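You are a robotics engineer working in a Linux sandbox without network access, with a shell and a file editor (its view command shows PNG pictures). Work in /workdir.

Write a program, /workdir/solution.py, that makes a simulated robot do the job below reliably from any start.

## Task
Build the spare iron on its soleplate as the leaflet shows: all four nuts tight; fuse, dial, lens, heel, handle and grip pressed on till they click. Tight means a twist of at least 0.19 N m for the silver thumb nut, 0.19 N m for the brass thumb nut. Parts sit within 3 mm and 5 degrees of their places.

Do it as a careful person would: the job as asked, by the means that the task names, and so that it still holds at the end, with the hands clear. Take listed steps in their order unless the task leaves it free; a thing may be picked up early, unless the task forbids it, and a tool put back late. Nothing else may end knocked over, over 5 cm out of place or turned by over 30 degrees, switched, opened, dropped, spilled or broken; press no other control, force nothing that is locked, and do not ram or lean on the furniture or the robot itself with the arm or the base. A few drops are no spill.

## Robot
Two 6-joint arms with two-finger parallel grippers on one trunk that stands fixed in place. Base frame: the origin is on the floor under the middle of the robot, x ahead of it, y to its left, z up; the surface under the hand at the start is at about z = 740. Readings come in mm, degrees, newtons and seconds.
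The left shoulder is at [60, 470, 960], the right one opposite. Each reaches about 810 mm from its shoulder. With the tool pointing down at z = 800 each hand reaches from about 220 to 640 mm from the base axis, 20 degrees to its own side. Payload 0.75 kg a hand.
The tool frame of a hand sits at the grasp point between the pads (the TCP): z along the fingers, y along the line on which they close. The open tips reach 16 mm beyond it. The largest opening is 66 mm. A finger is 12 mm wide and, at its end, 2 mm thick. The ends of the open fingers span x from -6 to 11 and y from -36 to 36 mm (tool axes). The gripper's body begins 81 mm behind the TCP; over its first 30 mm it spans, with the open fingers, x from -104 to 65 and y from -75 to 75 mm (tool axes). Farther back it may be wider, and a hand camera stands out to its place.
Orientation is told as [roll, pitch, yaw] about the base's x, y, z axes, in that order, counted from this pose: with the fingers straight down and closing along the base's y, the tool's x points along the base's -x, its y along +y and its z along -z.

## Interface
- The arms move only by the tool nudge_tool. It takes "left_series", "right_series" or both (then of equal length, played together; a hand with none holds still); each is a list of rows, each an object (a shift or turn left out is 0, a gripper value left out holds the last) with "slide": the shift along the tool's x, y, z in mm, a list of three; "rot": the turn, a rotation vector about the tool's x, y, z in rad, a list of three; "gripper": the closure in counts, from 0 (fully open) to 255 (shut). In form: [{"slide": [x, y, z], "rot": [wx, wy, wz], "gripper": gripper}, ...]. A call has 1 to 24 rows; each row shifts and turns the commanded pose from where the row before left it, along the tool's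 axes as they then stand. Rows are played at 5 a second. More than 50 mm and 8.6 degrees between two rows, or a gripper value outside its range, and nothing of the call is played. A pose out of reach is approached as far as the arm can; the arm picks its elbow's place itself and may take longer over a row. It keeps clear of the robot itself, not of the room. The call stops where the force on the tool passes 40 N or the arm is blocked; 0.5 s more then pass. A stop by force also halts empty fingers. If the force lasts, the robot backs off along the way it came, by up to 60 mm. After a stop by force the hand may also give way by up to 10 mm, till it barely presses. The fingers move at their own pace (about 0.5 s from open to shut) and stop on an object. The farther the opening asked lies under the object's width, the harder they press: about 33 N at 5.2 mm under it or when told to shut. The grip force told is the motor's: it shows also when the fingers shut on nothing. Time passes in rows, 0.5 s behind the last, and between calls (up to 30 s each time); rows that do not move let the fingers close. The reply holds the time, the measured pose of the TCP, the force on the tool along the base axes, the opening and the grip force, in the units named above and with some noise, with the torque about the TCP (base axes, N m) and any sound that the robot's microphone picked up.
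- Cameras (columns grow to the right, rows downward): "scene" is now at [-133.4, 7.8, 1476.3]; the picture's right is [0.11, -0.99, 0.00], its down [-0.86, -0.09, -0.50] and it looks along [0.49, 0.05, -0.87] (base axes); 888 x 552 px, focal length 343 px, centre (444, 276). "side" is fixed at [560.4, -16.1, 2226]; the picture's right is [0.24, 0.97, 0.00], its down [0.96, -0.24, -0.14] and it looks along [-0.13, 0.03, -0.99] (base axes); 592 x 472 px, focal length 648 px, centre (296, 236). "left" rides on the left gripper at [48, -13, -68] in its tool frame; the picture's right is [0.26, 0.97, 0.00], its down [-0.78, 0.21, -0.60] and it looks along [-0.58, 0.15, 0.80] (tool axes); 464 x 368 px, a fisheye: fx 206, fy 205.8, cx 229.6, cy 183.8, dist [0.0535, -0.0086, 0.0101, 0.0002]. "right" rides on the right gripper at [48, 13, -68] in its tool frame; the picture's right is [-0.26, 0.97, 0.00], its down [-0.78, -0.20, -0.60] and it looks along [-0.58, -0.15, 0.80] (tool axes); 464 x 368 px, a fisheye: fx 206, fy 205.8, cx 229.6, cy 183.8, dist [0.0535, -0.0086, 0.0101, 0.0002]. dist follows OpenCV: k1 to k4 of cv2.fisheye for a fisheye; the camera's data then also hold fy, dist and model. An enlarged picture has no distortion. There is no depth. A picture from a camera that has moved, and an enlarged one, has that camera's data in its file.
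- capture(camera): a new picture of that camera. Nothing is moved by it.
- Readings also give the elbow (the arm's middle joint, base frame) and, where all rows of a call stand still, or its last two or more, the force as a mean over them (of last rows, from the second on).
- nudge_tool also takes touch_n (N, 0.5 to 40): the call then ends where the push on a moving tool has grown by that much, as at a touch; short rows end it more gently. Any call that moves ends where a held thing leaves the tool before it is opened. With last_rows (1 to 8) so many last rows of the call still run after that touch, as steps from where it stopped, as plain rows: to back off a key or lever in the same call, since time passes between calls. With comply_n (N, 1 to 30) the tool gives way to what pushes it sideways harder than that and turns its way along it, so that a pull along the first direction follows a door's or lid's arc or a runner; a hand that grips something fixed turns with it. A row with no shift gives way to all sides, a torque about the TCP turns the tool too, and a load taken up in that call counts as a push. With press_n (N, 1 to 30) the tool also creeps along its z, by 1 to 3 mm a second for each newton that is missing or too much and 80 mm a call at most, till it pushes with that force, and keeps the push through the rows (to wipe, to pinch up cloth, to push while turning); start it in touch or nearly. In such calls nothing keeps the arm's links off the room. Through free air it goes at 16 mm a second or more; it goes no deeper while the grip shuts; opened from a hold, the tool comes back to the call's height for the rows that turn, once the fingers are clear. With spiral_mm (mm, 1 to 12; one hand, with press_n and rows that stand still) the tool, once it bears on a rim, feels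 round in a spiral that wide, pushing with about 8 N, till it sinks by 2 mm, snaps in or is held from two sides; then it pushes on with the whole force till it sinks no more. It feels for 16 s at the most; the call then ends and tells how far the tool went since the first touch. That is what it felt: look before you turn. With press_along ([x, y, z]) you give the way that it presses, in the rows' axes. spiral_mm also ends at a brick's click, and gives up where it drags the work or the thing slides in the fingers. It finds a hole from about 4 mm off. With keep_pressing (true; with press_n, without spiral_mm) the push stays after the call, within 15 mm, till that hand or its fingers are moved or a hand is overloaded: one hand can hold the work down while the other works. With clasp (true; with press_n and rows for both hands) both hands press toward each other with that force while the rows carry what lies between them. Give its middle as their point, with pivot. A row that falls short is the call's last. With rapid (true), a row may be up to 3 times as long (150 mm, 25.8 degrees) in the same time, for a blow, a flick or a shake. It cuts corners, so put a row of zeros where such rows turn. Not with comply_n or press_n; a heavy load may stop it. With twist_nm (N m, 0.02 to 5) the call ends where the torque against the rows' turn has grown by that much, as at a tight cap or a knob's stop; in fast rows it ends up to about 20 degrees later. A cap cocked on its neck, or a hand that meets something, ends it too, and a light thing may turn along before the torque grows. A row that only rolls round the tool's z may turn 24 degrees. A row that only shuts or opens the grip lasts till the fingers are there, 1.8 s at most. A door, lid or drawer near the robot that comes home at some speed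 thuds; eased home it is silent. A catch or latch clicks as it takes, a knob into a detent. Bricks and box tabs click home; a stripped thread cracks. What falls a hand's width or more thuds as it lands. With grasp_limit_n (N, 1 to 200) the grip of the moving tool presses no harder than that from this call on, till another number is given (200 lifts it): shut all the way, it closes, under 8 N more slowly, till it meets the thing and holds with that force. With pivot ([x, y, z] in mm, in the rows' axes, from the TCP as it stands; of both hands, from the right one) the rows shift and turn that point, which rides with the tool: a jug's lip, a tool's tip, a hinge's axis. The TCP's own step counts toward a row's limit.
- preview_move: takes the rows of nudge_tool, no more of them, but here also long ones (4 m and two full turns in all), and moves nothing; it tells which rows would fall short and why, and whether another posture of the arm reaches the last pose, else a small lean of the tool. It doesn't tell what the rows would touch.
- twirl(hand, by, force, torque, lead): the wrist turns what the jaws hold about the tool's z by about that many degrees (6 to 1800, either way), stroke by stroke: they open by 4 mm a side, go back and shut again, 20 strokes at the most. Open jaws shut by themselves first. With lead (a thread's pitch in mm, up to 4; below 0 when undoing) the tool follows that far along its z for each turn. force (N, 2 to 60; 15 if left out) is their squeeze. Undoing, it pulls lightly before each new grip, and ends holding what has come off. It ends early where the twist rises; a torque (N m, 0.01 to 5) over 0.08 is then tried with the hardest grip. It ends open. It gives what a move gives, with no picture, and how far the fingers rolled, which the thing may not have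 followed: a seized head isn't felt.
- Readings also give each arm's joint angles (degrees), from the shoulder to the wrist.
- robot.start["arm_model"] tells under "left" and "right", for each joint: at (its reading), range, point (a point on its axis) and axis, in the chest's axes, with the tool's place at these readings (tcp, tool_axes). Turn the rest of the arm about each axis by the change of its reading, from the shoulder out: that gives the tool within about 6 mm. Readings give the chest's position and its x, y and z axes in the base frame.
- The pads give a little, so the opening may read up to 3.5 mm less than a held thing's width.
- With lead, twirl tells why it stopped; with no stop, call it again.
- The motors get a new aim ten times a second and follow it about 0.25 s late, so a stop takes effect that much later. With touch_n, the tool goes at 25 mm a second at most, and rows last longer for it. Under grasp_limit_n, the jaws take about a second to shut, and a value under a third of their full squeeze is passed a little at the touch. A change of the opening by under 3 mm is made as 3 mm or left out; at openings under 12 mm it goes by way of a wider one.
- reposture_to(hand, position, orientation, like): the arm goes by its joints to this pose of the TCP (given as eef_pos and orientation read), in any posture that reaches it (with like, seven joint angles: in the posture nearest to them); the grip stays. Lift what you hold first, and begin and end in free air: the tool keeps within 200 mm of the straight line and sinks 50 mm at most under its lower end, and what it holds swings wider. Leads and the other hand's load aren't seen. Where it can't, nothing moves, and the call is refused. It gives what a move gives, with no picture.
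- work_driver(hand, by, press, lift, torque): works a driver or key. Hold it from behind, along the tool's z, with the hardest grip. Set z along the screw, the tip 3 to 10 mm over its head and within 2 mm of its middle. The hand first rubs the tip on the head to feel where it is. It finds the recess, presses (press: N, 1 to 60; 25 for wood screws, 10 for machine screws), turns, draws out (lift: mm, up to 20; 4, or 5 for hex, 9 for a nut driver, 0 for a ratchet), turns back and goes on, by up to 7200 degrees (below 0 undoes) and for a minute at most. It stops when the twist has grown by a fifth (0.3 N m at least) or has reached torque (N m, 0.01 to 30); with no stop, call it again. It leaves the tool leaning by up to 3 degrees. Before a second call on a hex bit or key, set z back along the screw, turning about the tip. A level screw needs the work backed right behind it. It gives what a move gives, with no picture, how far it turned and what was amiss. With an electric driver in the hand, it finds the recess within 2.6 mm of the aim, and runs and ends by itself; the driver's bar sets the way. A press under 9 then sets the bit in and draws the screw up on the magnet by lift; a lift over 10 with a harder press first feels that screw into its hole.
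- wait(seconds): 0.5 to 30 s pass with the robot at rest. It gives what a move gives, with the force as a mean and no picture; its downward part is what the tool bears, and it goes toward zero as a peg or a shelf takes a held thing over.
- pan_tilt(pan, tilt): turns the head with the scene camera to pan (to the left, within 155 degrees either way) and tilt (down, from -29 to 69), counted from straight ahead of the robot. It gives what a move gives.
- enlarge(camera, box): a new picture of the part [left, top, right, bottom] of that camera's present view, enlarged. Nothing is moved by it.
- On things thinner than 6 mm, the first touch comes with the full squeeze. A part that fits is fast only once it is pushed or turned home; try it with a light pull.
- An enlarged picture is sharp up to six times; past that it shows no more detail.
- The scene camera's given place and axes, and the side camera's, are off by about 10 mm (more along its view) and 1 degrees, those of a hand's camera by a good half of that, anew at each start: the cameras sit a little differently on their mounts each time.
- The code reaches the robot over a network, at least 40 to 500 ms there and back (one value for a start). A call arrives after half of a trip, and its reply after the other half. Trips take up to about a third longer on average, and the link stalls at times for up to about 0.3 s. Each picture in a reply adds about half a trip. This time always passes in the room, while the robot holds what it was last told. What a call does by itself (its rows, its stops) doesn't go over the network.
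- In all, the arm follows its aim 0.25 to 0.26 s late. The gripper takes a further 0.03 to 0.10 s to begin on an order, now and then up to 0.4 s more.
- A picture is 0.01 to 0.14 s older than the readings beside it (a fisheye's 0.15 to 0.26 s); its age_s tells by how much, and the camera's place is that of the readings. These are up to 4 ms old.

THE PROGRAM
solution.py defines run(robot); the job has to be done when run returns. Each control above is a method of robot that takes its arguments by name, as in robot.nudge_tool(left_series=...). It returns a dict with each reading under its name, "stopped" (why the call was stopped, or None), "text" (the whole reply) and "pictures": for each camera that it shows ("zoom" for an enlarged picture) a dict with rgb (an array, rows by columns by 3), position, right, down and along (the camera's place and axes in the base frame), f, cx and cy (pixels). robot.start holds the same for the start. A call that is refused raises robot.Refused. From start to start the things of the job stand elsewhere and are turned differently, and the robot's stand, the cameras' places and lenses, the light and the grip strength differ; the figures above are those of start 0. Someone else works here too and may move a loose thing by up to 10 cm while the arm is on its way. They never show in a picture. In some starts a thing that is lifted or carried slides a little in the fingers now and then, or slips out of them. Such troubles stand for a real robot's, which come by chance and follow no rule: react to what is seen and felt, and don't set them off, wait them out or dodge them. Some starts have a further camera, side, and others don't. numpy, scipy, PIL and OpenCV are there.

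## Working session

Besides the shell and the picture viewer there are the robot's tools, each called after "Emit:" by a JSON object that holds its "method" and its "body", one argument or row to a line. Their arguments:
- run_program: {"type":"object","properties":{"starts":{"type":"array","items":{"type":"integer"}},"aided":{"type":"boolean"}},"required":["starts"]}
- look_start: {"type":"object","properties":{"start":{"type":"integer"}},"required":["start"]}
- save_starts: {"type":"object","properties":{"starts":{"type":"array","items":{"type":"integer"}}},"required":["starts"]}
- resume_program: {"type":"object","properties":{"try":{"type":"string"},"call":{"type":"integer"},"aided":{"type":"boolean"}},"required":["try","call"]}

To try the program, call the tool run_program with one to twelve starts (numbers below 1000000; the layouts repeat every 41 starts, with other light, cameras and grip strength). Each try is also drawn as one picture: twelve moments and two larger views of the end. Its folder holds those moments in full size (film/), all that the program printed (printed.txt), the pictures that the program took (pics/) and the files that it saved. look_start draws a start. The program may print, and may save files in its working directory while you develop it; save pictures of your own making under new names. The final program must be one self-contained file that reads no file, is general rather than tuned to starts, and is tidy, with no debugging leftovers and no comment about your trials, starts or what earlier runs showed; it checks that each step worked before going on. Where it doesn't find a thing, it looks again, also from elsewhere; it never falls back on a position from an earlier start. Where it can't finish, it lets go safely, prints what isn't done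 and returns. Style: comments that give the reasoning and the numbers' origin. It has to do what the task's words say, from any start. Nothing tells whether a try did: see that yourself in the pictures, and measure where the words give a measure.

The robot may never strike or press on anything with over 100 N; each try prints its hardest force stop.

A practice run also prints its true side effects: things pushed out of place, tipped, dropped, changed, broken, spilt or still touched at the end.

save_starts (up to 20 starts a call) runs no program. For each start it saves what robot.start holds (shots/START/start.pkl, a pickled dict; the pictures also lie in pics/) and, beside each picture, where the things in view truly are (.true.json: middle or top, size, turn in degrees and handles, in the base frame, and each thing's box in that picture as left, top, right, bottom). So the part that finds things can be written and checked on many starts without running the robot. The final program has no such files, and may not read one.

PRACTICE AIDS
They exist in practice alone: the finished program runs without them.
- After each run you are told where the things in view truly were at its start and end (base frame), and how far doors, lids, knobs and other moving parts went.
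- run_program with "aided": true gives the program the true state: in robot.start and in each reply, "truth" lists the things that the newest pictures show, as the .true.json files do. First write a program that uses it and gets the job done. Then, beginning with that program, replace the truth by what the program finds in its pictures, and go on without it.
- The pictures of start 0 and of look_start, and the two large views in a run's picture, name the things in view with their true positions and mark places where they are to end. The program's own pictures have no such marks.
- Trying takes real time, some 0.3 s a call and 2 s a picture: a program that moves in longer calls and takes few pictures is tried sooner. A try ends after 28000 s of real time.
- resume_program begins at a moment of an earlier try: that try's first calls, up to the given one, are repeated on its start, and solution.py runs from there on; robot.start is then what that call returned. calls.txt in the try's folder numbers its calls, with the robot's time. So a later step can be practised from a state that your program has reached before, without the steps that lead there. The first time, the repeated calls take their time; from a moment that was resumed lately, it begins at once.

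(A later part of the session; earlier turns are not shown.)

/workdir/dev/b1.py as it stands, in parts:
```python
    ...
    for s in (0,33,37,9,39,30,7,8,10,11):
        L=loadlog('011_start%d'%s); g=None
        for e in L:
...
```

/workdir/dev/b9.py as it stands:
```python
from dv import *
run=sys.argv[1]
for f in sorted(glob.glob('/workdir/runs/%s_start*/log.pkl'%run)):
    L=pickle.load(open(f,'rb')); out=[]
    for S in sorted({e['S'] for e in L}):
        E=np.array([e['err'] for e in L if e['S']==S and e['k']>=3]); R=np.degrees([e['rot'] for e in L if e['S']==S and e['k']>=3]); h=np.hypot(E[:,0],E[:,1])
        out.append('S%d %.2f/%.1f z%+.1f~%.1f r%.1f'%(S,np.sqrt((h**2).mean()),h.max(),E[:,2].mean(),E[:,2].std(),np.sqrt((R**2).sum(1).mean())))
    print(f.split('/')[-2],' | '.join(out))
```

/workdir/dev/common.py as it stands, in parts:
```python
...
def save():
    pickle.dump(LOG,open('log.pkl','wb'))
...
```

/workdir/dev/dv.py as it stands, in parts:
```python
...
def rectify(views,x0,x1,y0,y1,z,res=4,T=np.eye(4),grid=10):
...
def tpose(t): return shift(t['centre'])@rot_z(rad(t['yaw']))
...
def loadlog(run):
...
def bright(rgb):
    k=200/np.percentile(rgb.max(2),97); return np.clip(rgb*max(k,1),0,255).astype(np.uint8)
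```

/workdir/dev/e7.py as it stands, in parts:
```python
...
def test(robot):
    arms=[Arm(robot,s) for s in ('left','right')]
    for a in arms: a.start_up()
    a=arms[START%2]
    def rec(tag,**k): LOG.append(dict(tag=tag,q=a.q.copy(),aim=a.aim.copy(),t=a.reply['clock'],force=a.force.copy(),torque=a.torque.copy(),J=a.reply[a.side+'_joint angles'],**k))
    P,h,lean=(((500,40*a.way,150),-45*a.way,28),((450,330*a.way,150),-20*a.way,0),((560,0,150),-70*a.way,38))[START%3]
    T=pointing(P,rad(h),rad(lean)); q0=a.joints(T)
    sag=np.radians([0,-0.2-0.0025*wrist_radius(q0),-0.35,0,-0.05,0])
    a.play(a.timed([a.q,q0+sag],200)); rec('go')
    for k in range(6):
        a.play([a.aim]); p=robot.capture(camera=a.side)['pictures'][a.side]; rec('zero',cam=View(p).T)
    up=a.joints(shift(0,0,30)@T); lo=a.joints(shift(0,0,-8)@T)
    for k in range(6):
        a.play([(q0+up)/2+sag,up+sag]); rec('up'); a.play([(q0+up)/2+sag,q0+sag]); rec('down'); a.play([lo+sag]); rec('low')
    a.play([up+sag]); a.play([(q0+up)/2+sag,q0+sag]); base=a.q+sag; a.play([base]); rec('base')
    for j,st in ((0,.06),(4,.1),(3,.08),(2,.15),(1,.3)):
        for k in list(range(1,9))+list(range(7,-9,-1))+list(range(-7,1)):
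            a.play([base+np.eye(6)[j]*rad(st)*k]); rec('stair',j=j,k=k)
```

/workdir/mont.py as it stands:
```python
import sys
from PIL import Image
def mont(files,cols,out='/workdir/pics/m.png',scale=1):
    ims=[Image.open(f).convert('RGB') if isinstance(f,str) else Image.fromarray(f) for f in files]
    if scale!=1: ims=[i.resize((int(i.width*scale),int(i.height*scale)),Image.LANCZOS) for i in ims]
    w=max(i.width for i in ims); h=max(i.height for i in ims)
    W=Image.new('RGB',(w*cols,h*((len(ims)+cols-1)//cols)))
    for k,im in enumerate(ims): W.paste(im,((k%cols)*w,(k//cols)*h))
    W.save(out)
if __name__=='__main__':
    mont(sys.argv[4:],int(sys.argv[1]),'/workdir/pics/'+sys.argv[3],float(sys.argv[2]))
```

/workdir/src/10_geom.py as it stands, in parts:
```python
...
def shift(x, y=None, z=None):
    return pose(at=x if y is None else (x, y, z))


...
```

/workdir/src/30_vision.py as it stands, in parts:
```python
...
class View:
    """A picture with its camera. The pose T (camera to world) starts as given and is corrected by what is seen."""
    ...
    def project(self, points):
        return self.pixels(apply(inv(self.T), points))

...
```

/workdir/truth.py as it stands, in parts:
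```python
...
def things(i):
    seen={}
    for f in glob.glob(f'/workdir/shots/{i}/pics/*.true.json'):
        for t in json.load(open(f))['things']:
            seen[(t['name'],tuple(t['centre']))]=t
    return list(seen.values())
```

Emit:
{"method": "run_program", "body": {
  "starts": [0,1,2,3],
  "aided": true
}}

```text
start 0: the program ran to its end; ended at 243 s after 255 calls; force stops 0; side effects: none; picture: runs/014_start0/film.png
truly, at the start (base frame, mm): brown heating element middle [402.0, 399.0, 758.0], turned -90.0 degrees; white insulating plate middle [490.0, 399.0, 758.0], turned -90.0 degrees; black pressure plate middle [616.0, 468.0, 758.0], turned -137.0 degrees; white spacer middle [342.0, 298.0, 756.0], turned -132.0 degrees; white spacer middle [432.0, 243.0, 756.0], turned 146.0 degrees; blue thermostat middle [650.0, 353.0, 760.0], turned 104.0 degrees; white terminal block middle [598.0, 235.0, 758.0], turned -96.0 degrees; teal skirt middle [560.0, -228.0, 760.0], turned -90.0 degrees; cream hood middle [424.0, -225.0, 767.0], turned -90.0 degrees; silver thumb nut middle [426.0, 520.0, 745.0], turned -102.0 degrees; silver thumb nut middle [478.0, 209.0, 753.0], turned 37.0 degrees; red fuse middle [687.0, 290.0, 747.0], turned 23.0 degrees; brass thumb nut middle [317.0, -348.0, 753.0], turned 31.0 degrees; brass thumb nut middle [308.0, -255.0, 753.0], turned -27.0 degrees; heat dial middle [470.0, -380.0, 754.0], turned -90.0 degrees; orange lamp lens middle [394.0, -403.0, 754.0], turned -134.0 degrees
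truly, at the end (base frame, mm): brown heating element middle [402.0, 399.0, 758.0], turned -90.0 degrees; white insulating plate middle [490.0, 399.0, 758.0], turned -90.0 degrees; black pressure plate middle [616.0, 468.0, 758.0], turned -137.0 degrees; white spacer middle [342.0, 298.0, 756.0], turned -132.0 degrees; white spacer middle [432.0, 243.0, 756.0], turned 146.0 degrees; blue thermostat middle [650.0, 353.0, 760.0], turned 104.0 degrees; white terminal block middle [598.0, 235.0, 758.0], turned -96.0 degrees; teal skirt middle [560.0, -228.0, 760.0], turned -90.0 degrees; cream hood middle [424.0, -225.0, 767.0], turned -90.0 degrees; silver thumb nut middle [426.0, 520.0, 745.0], turned -102.0 degrees; silver thumb nut middle [478.0, 209.0, 753.0], turned 37.0 degrees; red fuse middle [687.0, 290.0, 747.0], turned 23.0 degrees; brass thumb nut middle [317.0, -348.0, 753.0], turned 31.0 degrees; brass thumb nut middle [308.0, -255.0, 753.0], turned -27.0 degrees; heat dial middle [470.0, -380.0, 754.0], turned -90.0 degrees; orange lamp lens middle [394.0, -403.0, 754.0], turned -134.0 degrees

start 1: the program ran to its end; ended at 284 s after 255 calls; force stops 0; side effects: none; picture: runs/014_start1/film.png
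truly, at the start (base frame, mm): brown heating element middle [402.0, 449.0, 758.0], turned -90.0 degrees; white insulating plate middle [490.0, 449.0, 758.0], turned -90.0 degrees; black pressure plate middle [638.0, 454.0, 757.0], turned 145.0 degrees; white spacer middle [402.0, 559.0, 747.0], turned 3.0 degrees; white spacer middle [456.0, 295.0, 756.0], turned -37.0 degrees; blue thermostat middle [578.0, 340.0, 768.0], turned -90.0 degrees; white terminal block middle [528.0, 283.0, 758.0], turned -172.0 degrees; teal skirt middle [574.0, -158.0, 760.0], turned 88.0 degrees; cream hood middle [424.0, -175.0, 767.0], turned -90.0 degrees; silver thumb nut middle [333.0, 317.0, 753.0], turned 126.0 degrees; silver thumb nut middle [399.0, 286.0, 753.0], turned 115.0 degrees; red fuse middle [508.0, 340.0, 755.0], turned -90.0 degrees; brass thumb nut middle [298.0, -373.0, 750.0], turned -92.0 degrees; brass thumb nut middle [307.0, -253.0, 753.0], turned 174.0 degrees; heat dial middle [470.0, -330.0, 754.0], turned -90.0 degrees; orange lamp lens middle [371.0, -315.0, 754.0], turned -67.0 degrees
truly, at the end (base frame, mm): brown heating element middle [402.0, 449.0, 758.0], turned -90.0 degrees; white insulating plate middle [490.0, 449.0, 758.0], turned -90.0 degrees; black pressure plate middle [638.0, 454.0, 757.0], turned 145.0 degrees; white spacer middle [402.0, 559.0, 747.0], turned 3.0 degrees; white spacer middle [456.0, 295.0, 756.0], turned -37.0 degrees; blue thermostat middle [578.0, 340.0, 768.0], turned -90.0 degrees; white terminal block middle [528.0, 283.0, 758.0], turned -172.0 degrees; teal skirt middle [574.0, -158.0, 760.0], turned 88.0 degrees; cream hood middle [424.0, -175.0, 767.0], turned -90.0 degrees; silver thumb nut middle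 [333.0, 317.0, 753.0], turned 126.0 degrees; silver thumb nut middle [399.0, 286.0, 753.0], turned 115.0 degrees; red fuse middle [508.0, 340.0, 755.0], turned -90.0 degrees; brass thumb nut middle [298.0, -373.0, 750.0], turned -92.0 degrees; brass thumb nut middle [307.0, -253.0, 753.0], turned 174.0 degrees; heat dial middle [470.0, -330.0, 754.0], turned -90.0 degrees; orange lamp lens middle [371.0, -315.0, 754.0], turned -67.0 degrees

start 2: the program crashed; ended at 153 s after 159 calls; force stops 0; side effects: none; picture: runs/014_start2/film.png
truly, at the start (base frame, mm): brown heating element middle [452.0, 349.0, 758.0], turned -90.0 degrees; white insulating plate middle [540.0, 349.0, 758.0], turned -90.0 degrees; black pressure plate middle [725.0, 379.0, 747.0], turned 80.0 degrees; white spacer middle [478.0, 218.0, 756.0], turned -111.0 degrees; white spacer middle [377.0, 151.0, 756.0], turned 100.0 degrees; blue thermostat middle [607.0, 282.0, 768.0], turned -72.0 degrees; white terminal block middle [647.0, 188.0, 758.0], turned -94.0 degrees; teal skirt middle [610.0, -278.0, 760.0], turned -90.0 degrees; cream hood middle [474.0, -275.0, 767.0], turned -90.0 degrees; silver thumb nut middle [435.0, 240.0, 753.0], turned -90.0 degrees; silver thumb nut middle [491.0, 142.0, 752.0], turned -177.0 degrees; red fuse middle [616.0, 474.0, 747.0], turned -123.0 degrees; brass thumb nut middle [375.0, -380.0, 753.0], turned -90.0 degrees; brass thumb nut middle [353.0, -424.0, 753.0], turned 132.0 degrees; heat dial middle [538.0, -419.0, 754.0], turned 97.0 degrees; orange lamp lens middle [448.0, -463.0, 754.0], turned -87.0 degrees
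truly, at the end (base frame, mm): brown heating element middle [452.0, 349.0, 758.0], turned -90.0 degrees; white insulating plate middle [540.0, 349.0, 758.0], turned -90.0 degrees; black pressure plate middle [725.0, 379.0, 747.0], turned 80.0 degrees; white spacer middle [478.0, 218.0, 756.0], turned -111.0 degrees; white spacer middle [377.0, 151.0, 756.0], turned 100.0 degrees; blue thermostat middle [607.0, 282.0, 768.0], turned -72.0 degrees; white terminal block middle [647.0, 188.0, 758.0], turned -94.0 degrees; teal skirt middle [610.0, -278.0, 760.0], turned -90.0 degrees; cream hood middle [474.0, -275.0, 767.0], turned -90.0 degrees; silver thumb nut middle [435.0, 240.0, 753.0], turned -90.0 degrees; silver thumb nut middle [491.0, 142.0, 752.0], turned -177.0 degrees; red fuse middle [616.0, 474.0, 747.0], turned -123.0 degrees; brass thumb nut middle [375.0, -380.0, 753.0], turned -90.0 degrees; brass thumb nut middle [353.0, -424.0, 753.0], turned 132.0 degrees; heat dial middle [538.0, -419.0, 754.0], turned 97.0 degrees; orange lamp lens middle [448.0, -463.0, 754.0], turned -87.0 degrees
Traceback (most recent call last):
  File "solution.py", line 1132, in run
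    try: test(Spy(robot))
         ~~~~^^^^^^^^^^^^
  File "solution.py", line 1146, in test
    a.line(shift(0,0,25)@T,speed=100,free=False); a.line(T,speed=60,free=False)
    ~~~~~~^^^^^^^^^^^^^^^^^^^^^^^^^^^^^^^^^^^^^^
  File "solution.py", line 918, in line
    return self.follow(self.timed(self.straight(*poses), speed), **options)
           ~~~~~~~~~~~^^^^^^^^^^^^^^^^^^^^^^^^^^^^^^^^^^^^^^^^^^^^^^^^^^^^^
  File "solution.py", line 893, in follow
    raise Trouble("a move would leave the arm's reach")
<run_path>.Trouble: a move would leave the arm's reach

start 3: the program ran to its end; ended at 262 s after 255 calls; force stops 0; side effects: none; picture: runs/014_start3/film.png
truly, at the start (base frame, mm): brown heating element middle [394.0, 400.0, 758.0], turned -90.0 degrees; white insulating plate middle [482.0, 400.0, 758.0], turned -90.0 degrees; black pressure plate middle [581.0, 494.0, 756.0], turned 92.0 degrees; white spacer middle [355.0, 296.0, 756.0], turned 122.0 degrees; white spacer middle [326.0, 213.0, 756.0], turned -113.0 degrees; blue thermostat middle [658.0, 329.0, 760.0], turned -77.0 degrees; white terminal block middle [564.0, 231.0, 758.0], turned -90.0 degrees; teal skirt middle [560.0, -228.0, 760.0], turned -90.0 degrees; cream hood middle [424.0, -225.0, 767.0], turned -90.0 degrees; silver thumb nut middle [485.0, 502.0, 751.0], turned -150.0 degrees; silver thumb nut middle [465.0, 239.0, 753.0], turned 55.0 degrees; red fuse middle [571.0, 277.0, 755.0], turned 129.0 degrees; brass thumb nut middle [306.0, -331.0, 753.0], turned -107.0 degrees; brass thumb nut middle [325.0, -387.0, 753.0], turned -90.0 degrees; heat dial middle [487.0, -422.0, 752.0], turned 64.0 degrees; orange lamp lens middle [380.0, -370.0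, 754.0], turned -124.0 degrees
truly, at the end (base frame, mm): brown heating element middle [394.0, 400.0, 758.0], turned -90.0 degrees; white insulating plate middle [482.0, 400.0, 758.0], turned -90.0 degrees; black pressure plate middle [581.0, 494.0, 756.0], turned 92.0 degrees; white spacer middle [355.0, 296.0, 756.0], turned 122.0 degrees; white spacer middle [326.0, 213.0, 756.0], turned -113.0 degrees; blue thermostat middle [658.0, 329.0, 760.0], turned -77.0 degrees; white terminal block middle [564.0, 231.0, 758.0], turned -90.0 degrees; teal skirt middle [560.0, -228.0, 760.0], turned -90.0 degrees; cream hood middle [424.0, -225.0, 767.0], turned -90.0 degrees; silver thumb nut middle [485.0, 502.0, 751.0], turned -150.0 degrees; silver thumb nut middle [465.0, 239.0, 753.0], turned 55.0 degrees; red fuse middle [571.0, 277.0, 755.0], turned 129.0 degrees; brass thumb nut middle [306.0, -331.0, 753.0], turned -107.0 degrees; brass thumb nut middle [325.0, -387.0, 753.0], turned -90.0 degrees; heat dial middle [487.0, -422.0, 752.0], turned 64.0 degrees; orange lamp lens middle [380.0, -370.0, 754.0], turned -124.0 degrees
```

```bash
cd /workdir/dev; export OMP_NUM_THREADS=1 OPENBLAS_NUM_THREADS=1; python3 b9.py 014
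```

```text
014_start0 S0 0.60/1.2 z+0.8~1.1 r0.3 | S1 0.85/1.4 z+0.1~1.1 r0.3 | S2 0.70/1.6 z-0.0~1.2 r0.2 | S3 1.10/3.0 z+0.2~1.2 r0.5 | S4 0.96/2.3 z+0.2~1.4 r0.5 | S5 0.74/1.2 z-0.0~1.4 r0.4 | S6 1.14/1.9 z-0.5~1.0 r0.4
014_start1 S0 1.10/1.6 z-0.6~0.6 r0.3 | S1 0.96/1.6 z-0.7~0.4 r0.3 | S2 0.82/1.7 z-0.3~1.0 r0.3 | S3 1.19/3.1 z-0.3~0.7 r0.4 | S4 0.92/1.9 z-0.1~0.7 r0.5 | S5 0.92/2.2 z-0.2~1.0 r0.6 | S6 0.96/1.8 z+0.1~0.9 r0.4
014_start2 S0 0.80/1.6 z+0.6~1.0 r0.3 | S1 0.71/1.0 z+0.8~2.0 r0.3 | S2 0.65/1.1 z+0.2~1.8 r0.3 | S3 0.85/1.7 z-0.1~1.8 r0.6 | S4 0.93/1.5 z+0.6~1.9 r0.6 | S5 0.94/2.1 z-0.4~2.1 r0.5 | S6 0.96/1.8 z+0.2~1.7 r0.5
014_start3 S0 0.70/1.4 z+0.3~1.1 r0.2 | S1 0.97/1.8 z-0.4~1.3 r0.3 | S2 1.01/1.7 z-0.4~1.5 r0.3 | S3 1.02/1.6 z-0.1~1.2 r0.3 | S4 0.78/1.5 z-0.2~1.3 r0.6 | S5 1.02/2.1 z-0.2~1.4 r0.5 | S6 0.90/1.9 z-0.1~1.0 r0.4
```

```bash
cd /workdir/dev; export OMP_NUM_THREADS=1 OPENBLAS_NUM_THREADS=1
cat b2.py; cat > c1.py <<'E'
from dv import *
L=loadlog('011_start0')
tiles=[e['v'] for e in L if e['tag']=='tile']; sc=[e['v'] for e in L if e['tag']=='scene'][0]
img=rectify([sc]+tiles,-640,640,-300,420,0,res=1.25,grid=100)
Image.fromarray(bright(img)).save('/workdir/pics/p2.png')
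print([ (e['tag'],e.get('name')) for e in L if e['tag']=='part'][::4])
print(sc.T)
E
python3 c1.py; python3 - <<'E'
import json
t=json.load(open('/workdir/shots/0/pics/000_scene.true.json'))
print(t.keys()); print(t['things'][0]); print([x['name'] for x in t['things']])
E
```

```text
from dv import *
def partviews(run='011_start0'):
    L=loadlog(run); out=[]
    for k,e in enumerate(L):
        if e['tag']=='wide':
            w,z=e['v'],L[k+1]['v']; mount=[m['mount'] for m in L if m['tag']=='mount' and m['side']==e['side']][0]
            D=inv(w.T)@z.T; w.T=shift(0,0,.8)@w.T
            scr=[(fingers(e['width']),w.T@inv(mount))]
            cam=w.T[:3,3]; A=lever(BENCH.middle-cam); A=np.eye(6); A[:3,3:]=-np.array([[0,-1,0],[1,0,0],[0,0,0]])*0
            r=BENCH.middle-cam; A[:3,3:]=np.array([np.cross(x,r) for x in np.eye(3)]).T
            f=fit([w],BENCH,np.eye(4),A@doubt(1.5,.4)@A.T,scr,count=600)
            moved=apply(inv(f.T),cam)-cam
            w.T=inv(f.T)@w.T; z.T=w.T@D
            w.screens=z.screens=[(scr[0][0],w.T@inv(mount))]
            out.append(dict(name=e['name'],wide=w,zoom=z,sup=f.support,moved=moved,rot=np.degrees(f.step[3:]),side=e['side']))
    return out
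if __name__=='__main__':
    V=partviews()
    for s in ('left','right'):
        m=np.array([np.r_[v['moved'],v['rot'],v['sup']] for v in V if v['side']==s]); print(m.mean(0),m.std(0))
    print(abs(lever([1,2,3])[:3,3:]-np.array([np.cross(x,[1,2,3]) for x in np.eye(3)]).T).max())
    def vs(n): return [v['zoom'] for v in V if v['name']==n]
    h=vs('cream hood'); g=vs('grip'); d=vs('handle'); e=vs('heel')
    XZ=lambda y:shift(0,y,0)@rot_x(rad(90)); YZ=lambda x:shift(x,0,0)@rot_z(rad(90))@rot_x(rad(90))
    ims=[rectify([h[3]],155,375,-116,4,38,3.6),rectify([h[1]],155,375,-10,70,0,3.6,XZ(-56)),
         rectify([g[3]],-470,-250,-190,-110,20,3.6),rectify([d[3]],50,270,-230,-120,62,3.6),
         rectify([e[0]],20,160,-10,125,0,3.2,YZ(385)),rectify([e[3]],360,460,30,150,68,3.6)]
    mont([bright(i) for i in ims],2,'/workdir/pics/n12.png')
[('part', 'white spacer'), ('part', 'grip'), ('part', 'brown heating element'), ('part', 'silver thumb nut'), ('part', 'pegs'), ('part', 'silver thumb nut'), ('part', 'white insulating plate'), ('part', 'white terminal block'), ('part', 'black pressure plate'), ('part', 'blue thermostat'), ('part', 'handle'), ('part', 'brass thumb nut'), ('part', 'orange lamp lens'), ('part', 'cream hood'), ('part', 'heat dial'), ('part', 'teal skirt'), ('part', 'heel')]
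[[   1.     -0.01   -0.01   40.68]
 [  -0.     -0.78    0.63 -608.78]
 [  -0.01   -0.63   -0.78  760.49]
 [   0.      0.      0.      1.  ]]
dict_keys(['time_s', 'things'])
{'name': 'brown heating element', 'centre': [402.0, 399.0, 758.0], 'size': [137.0, 56.0, 4.0], 'yaw': -90.0, 'tilt': 0, 'foot_top_z': [756.0, 760.0], 'box': [294, 210, 347, 228]}
['brown heating element', 'white insulating plate', 'black pressure plate', 'white spacer', 'white spacer', 'blue thermostat', 'white terminal block', 'teal skirt', 'cream hood', 'silver thumb nut', 'silver thumb nut', 'red fuse', 'brass thumb nut', 'brass thumb nut', 'heat dial', 'orange lamp lens']
```

View /workdir/pics/p2.png

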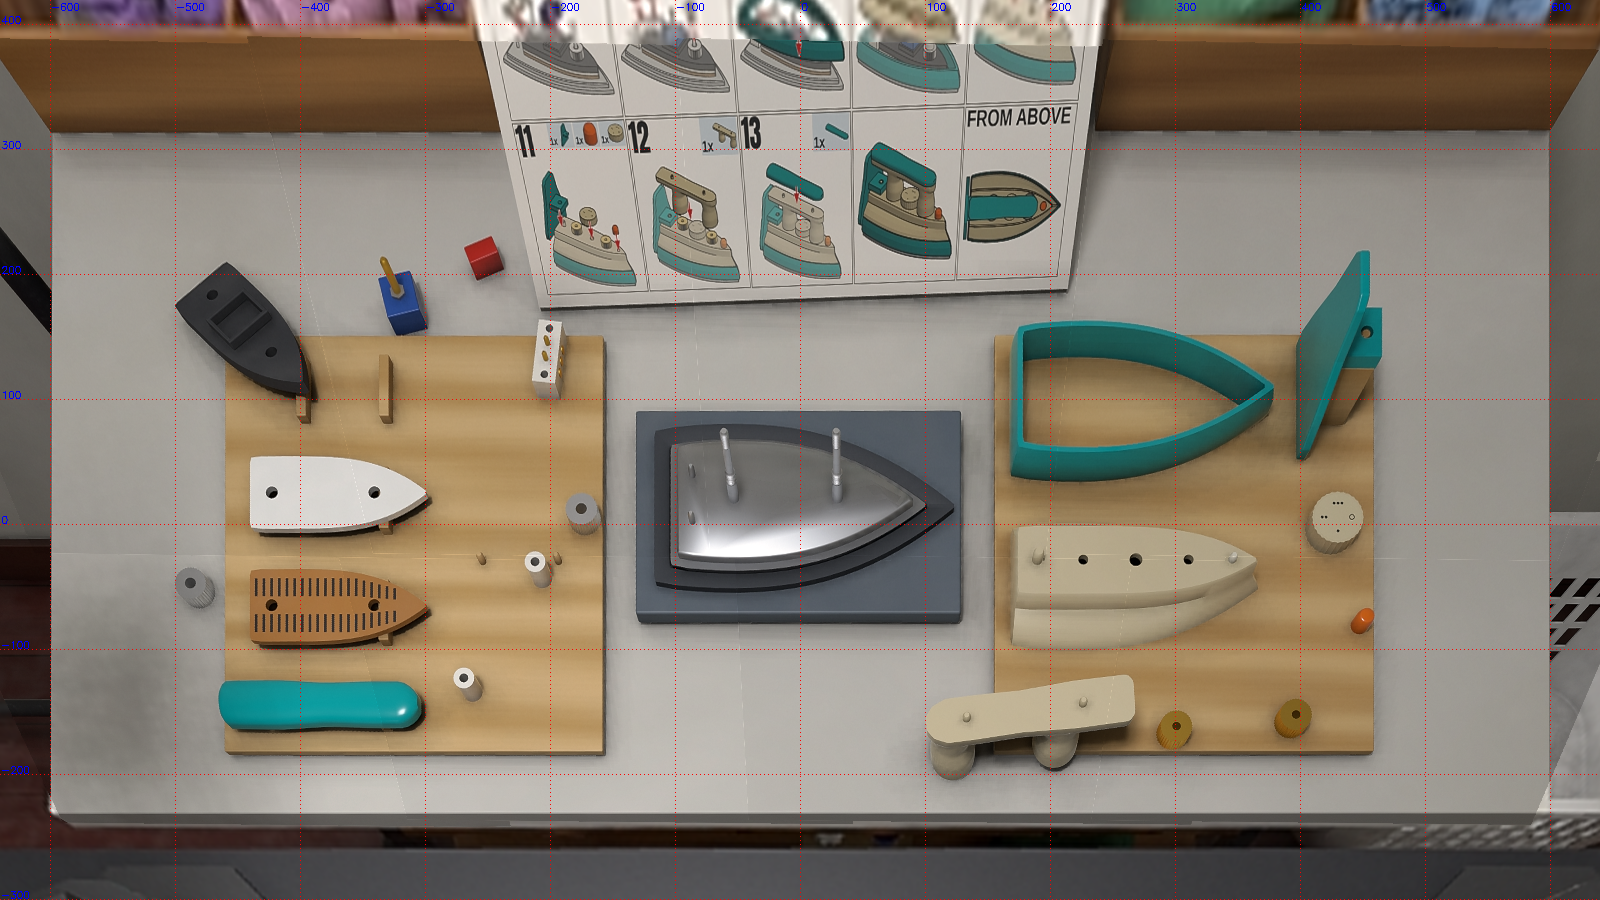

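```bash
cd /workdir/dev; export OMP_NUM_THREADS=1 OPENBLAS_NUM_THREADS=1; cat > c2.py <<'E'
from dv import *
ims=[]
for s in (33,37,9,39,30,7,8,10,11,20,24):
    L=loadlog('011_start%d'%s)
    tiles=[e['v'] for e in L if e['tag']=='tile']; sc=[e['v'] for e in L if e['tag']=='scene'][0]
    img=bright(rectify([sc]+tiles,-660,660,-330,330,0,res=.45,grid=0)); cv2.putText(img,str(s),(4,20),0,.7,(255,0,0),2)
    for y in (-230,170): img[int((330-y)*.45),::3]=(255,0,0)
    ims.append(img)
mont(ims,3,'/workdir/pics/p3.png')
E
python3 c2.py
```

```text
(no output)
```

View /workdir/pics/p3.png

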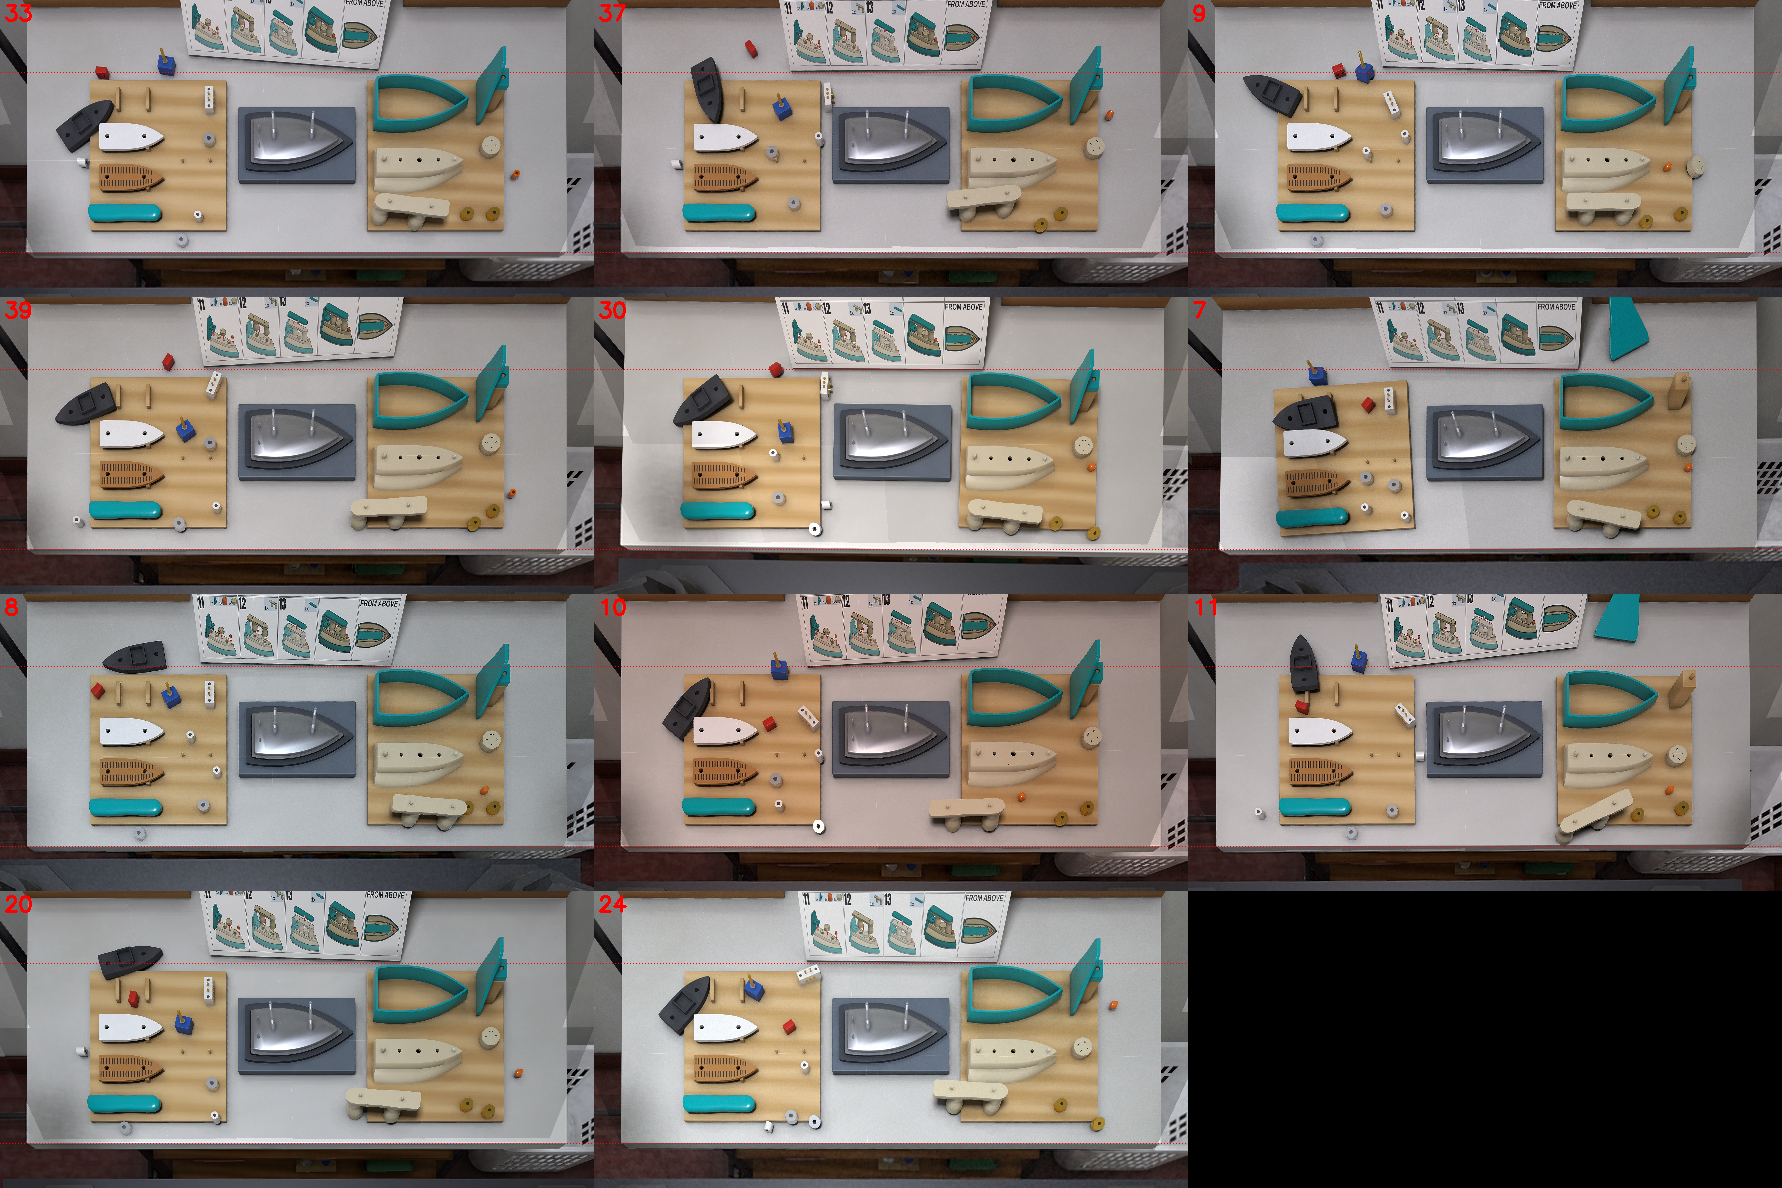

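```bash
cd /workdir/dev; export OMP_NUM_THREADS=1 OPENBLAS_NUM_THREADS=1; cat > c3.py <<'E'
from dv import *
ims=[]
for s in (7,11):
    L=loadlog('011_start%d'%s)
    tiles=[e['v'] for e in L if e['tag']=='tile']; sc=[e['v'] for e in L if e['tag']=='scene'][0]
    ims.append(bright(rectify([sc]+tiles,180,480,40,400,0,res=1.3,grid=100)))
    cal=[e['v'] for e in L if e['tag']=='cal']
    best=sorted(cal,key=lambda v:np.linalg.norm(v.project(np.array([290,240,30.]))-v.centre))[:1]
    for v in best:
        p=v.project(np.array([290,240,30.])).astype(int); x0,y0=np.clip(p-60,0,v.size-120)
        ims.append(bright(cv2.resize(v.rgb[y0:y0+120,x0:x0+120],(468,468),interpolation=cv2.INTER_CUBIC)))
mont(ims,4,'/workdir/pics/p4.png')
# heel region in all start pictures
sys.path.insert(0,'/workdir'); from truth import things
ims=[]
for s in range(40):
    d=pickle.load(open('/workdir/shots/%d/start.pkl'%s,'rb'))
    e=[t for t in things(s) if 'element' in t['name']][0]; J=tpose(dict(centre=[*e['centre'][:2],740],yaw=e['yaw']))@shift(360,78,0)
    v=View(d['pictures'].get('side') or d['pictures']['scene'])
    img=bright(rectify([v],180,560,-40,380,0,res=.45,T=J,grid=0)); cv2.putText(img,str(s),(4,20),0,.6,(255,0,0),2); ims.append(img)
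mont(ims,10,'/workdir/pics/p5.png')
E
python3 c3.py
```

```text
(no output)
```

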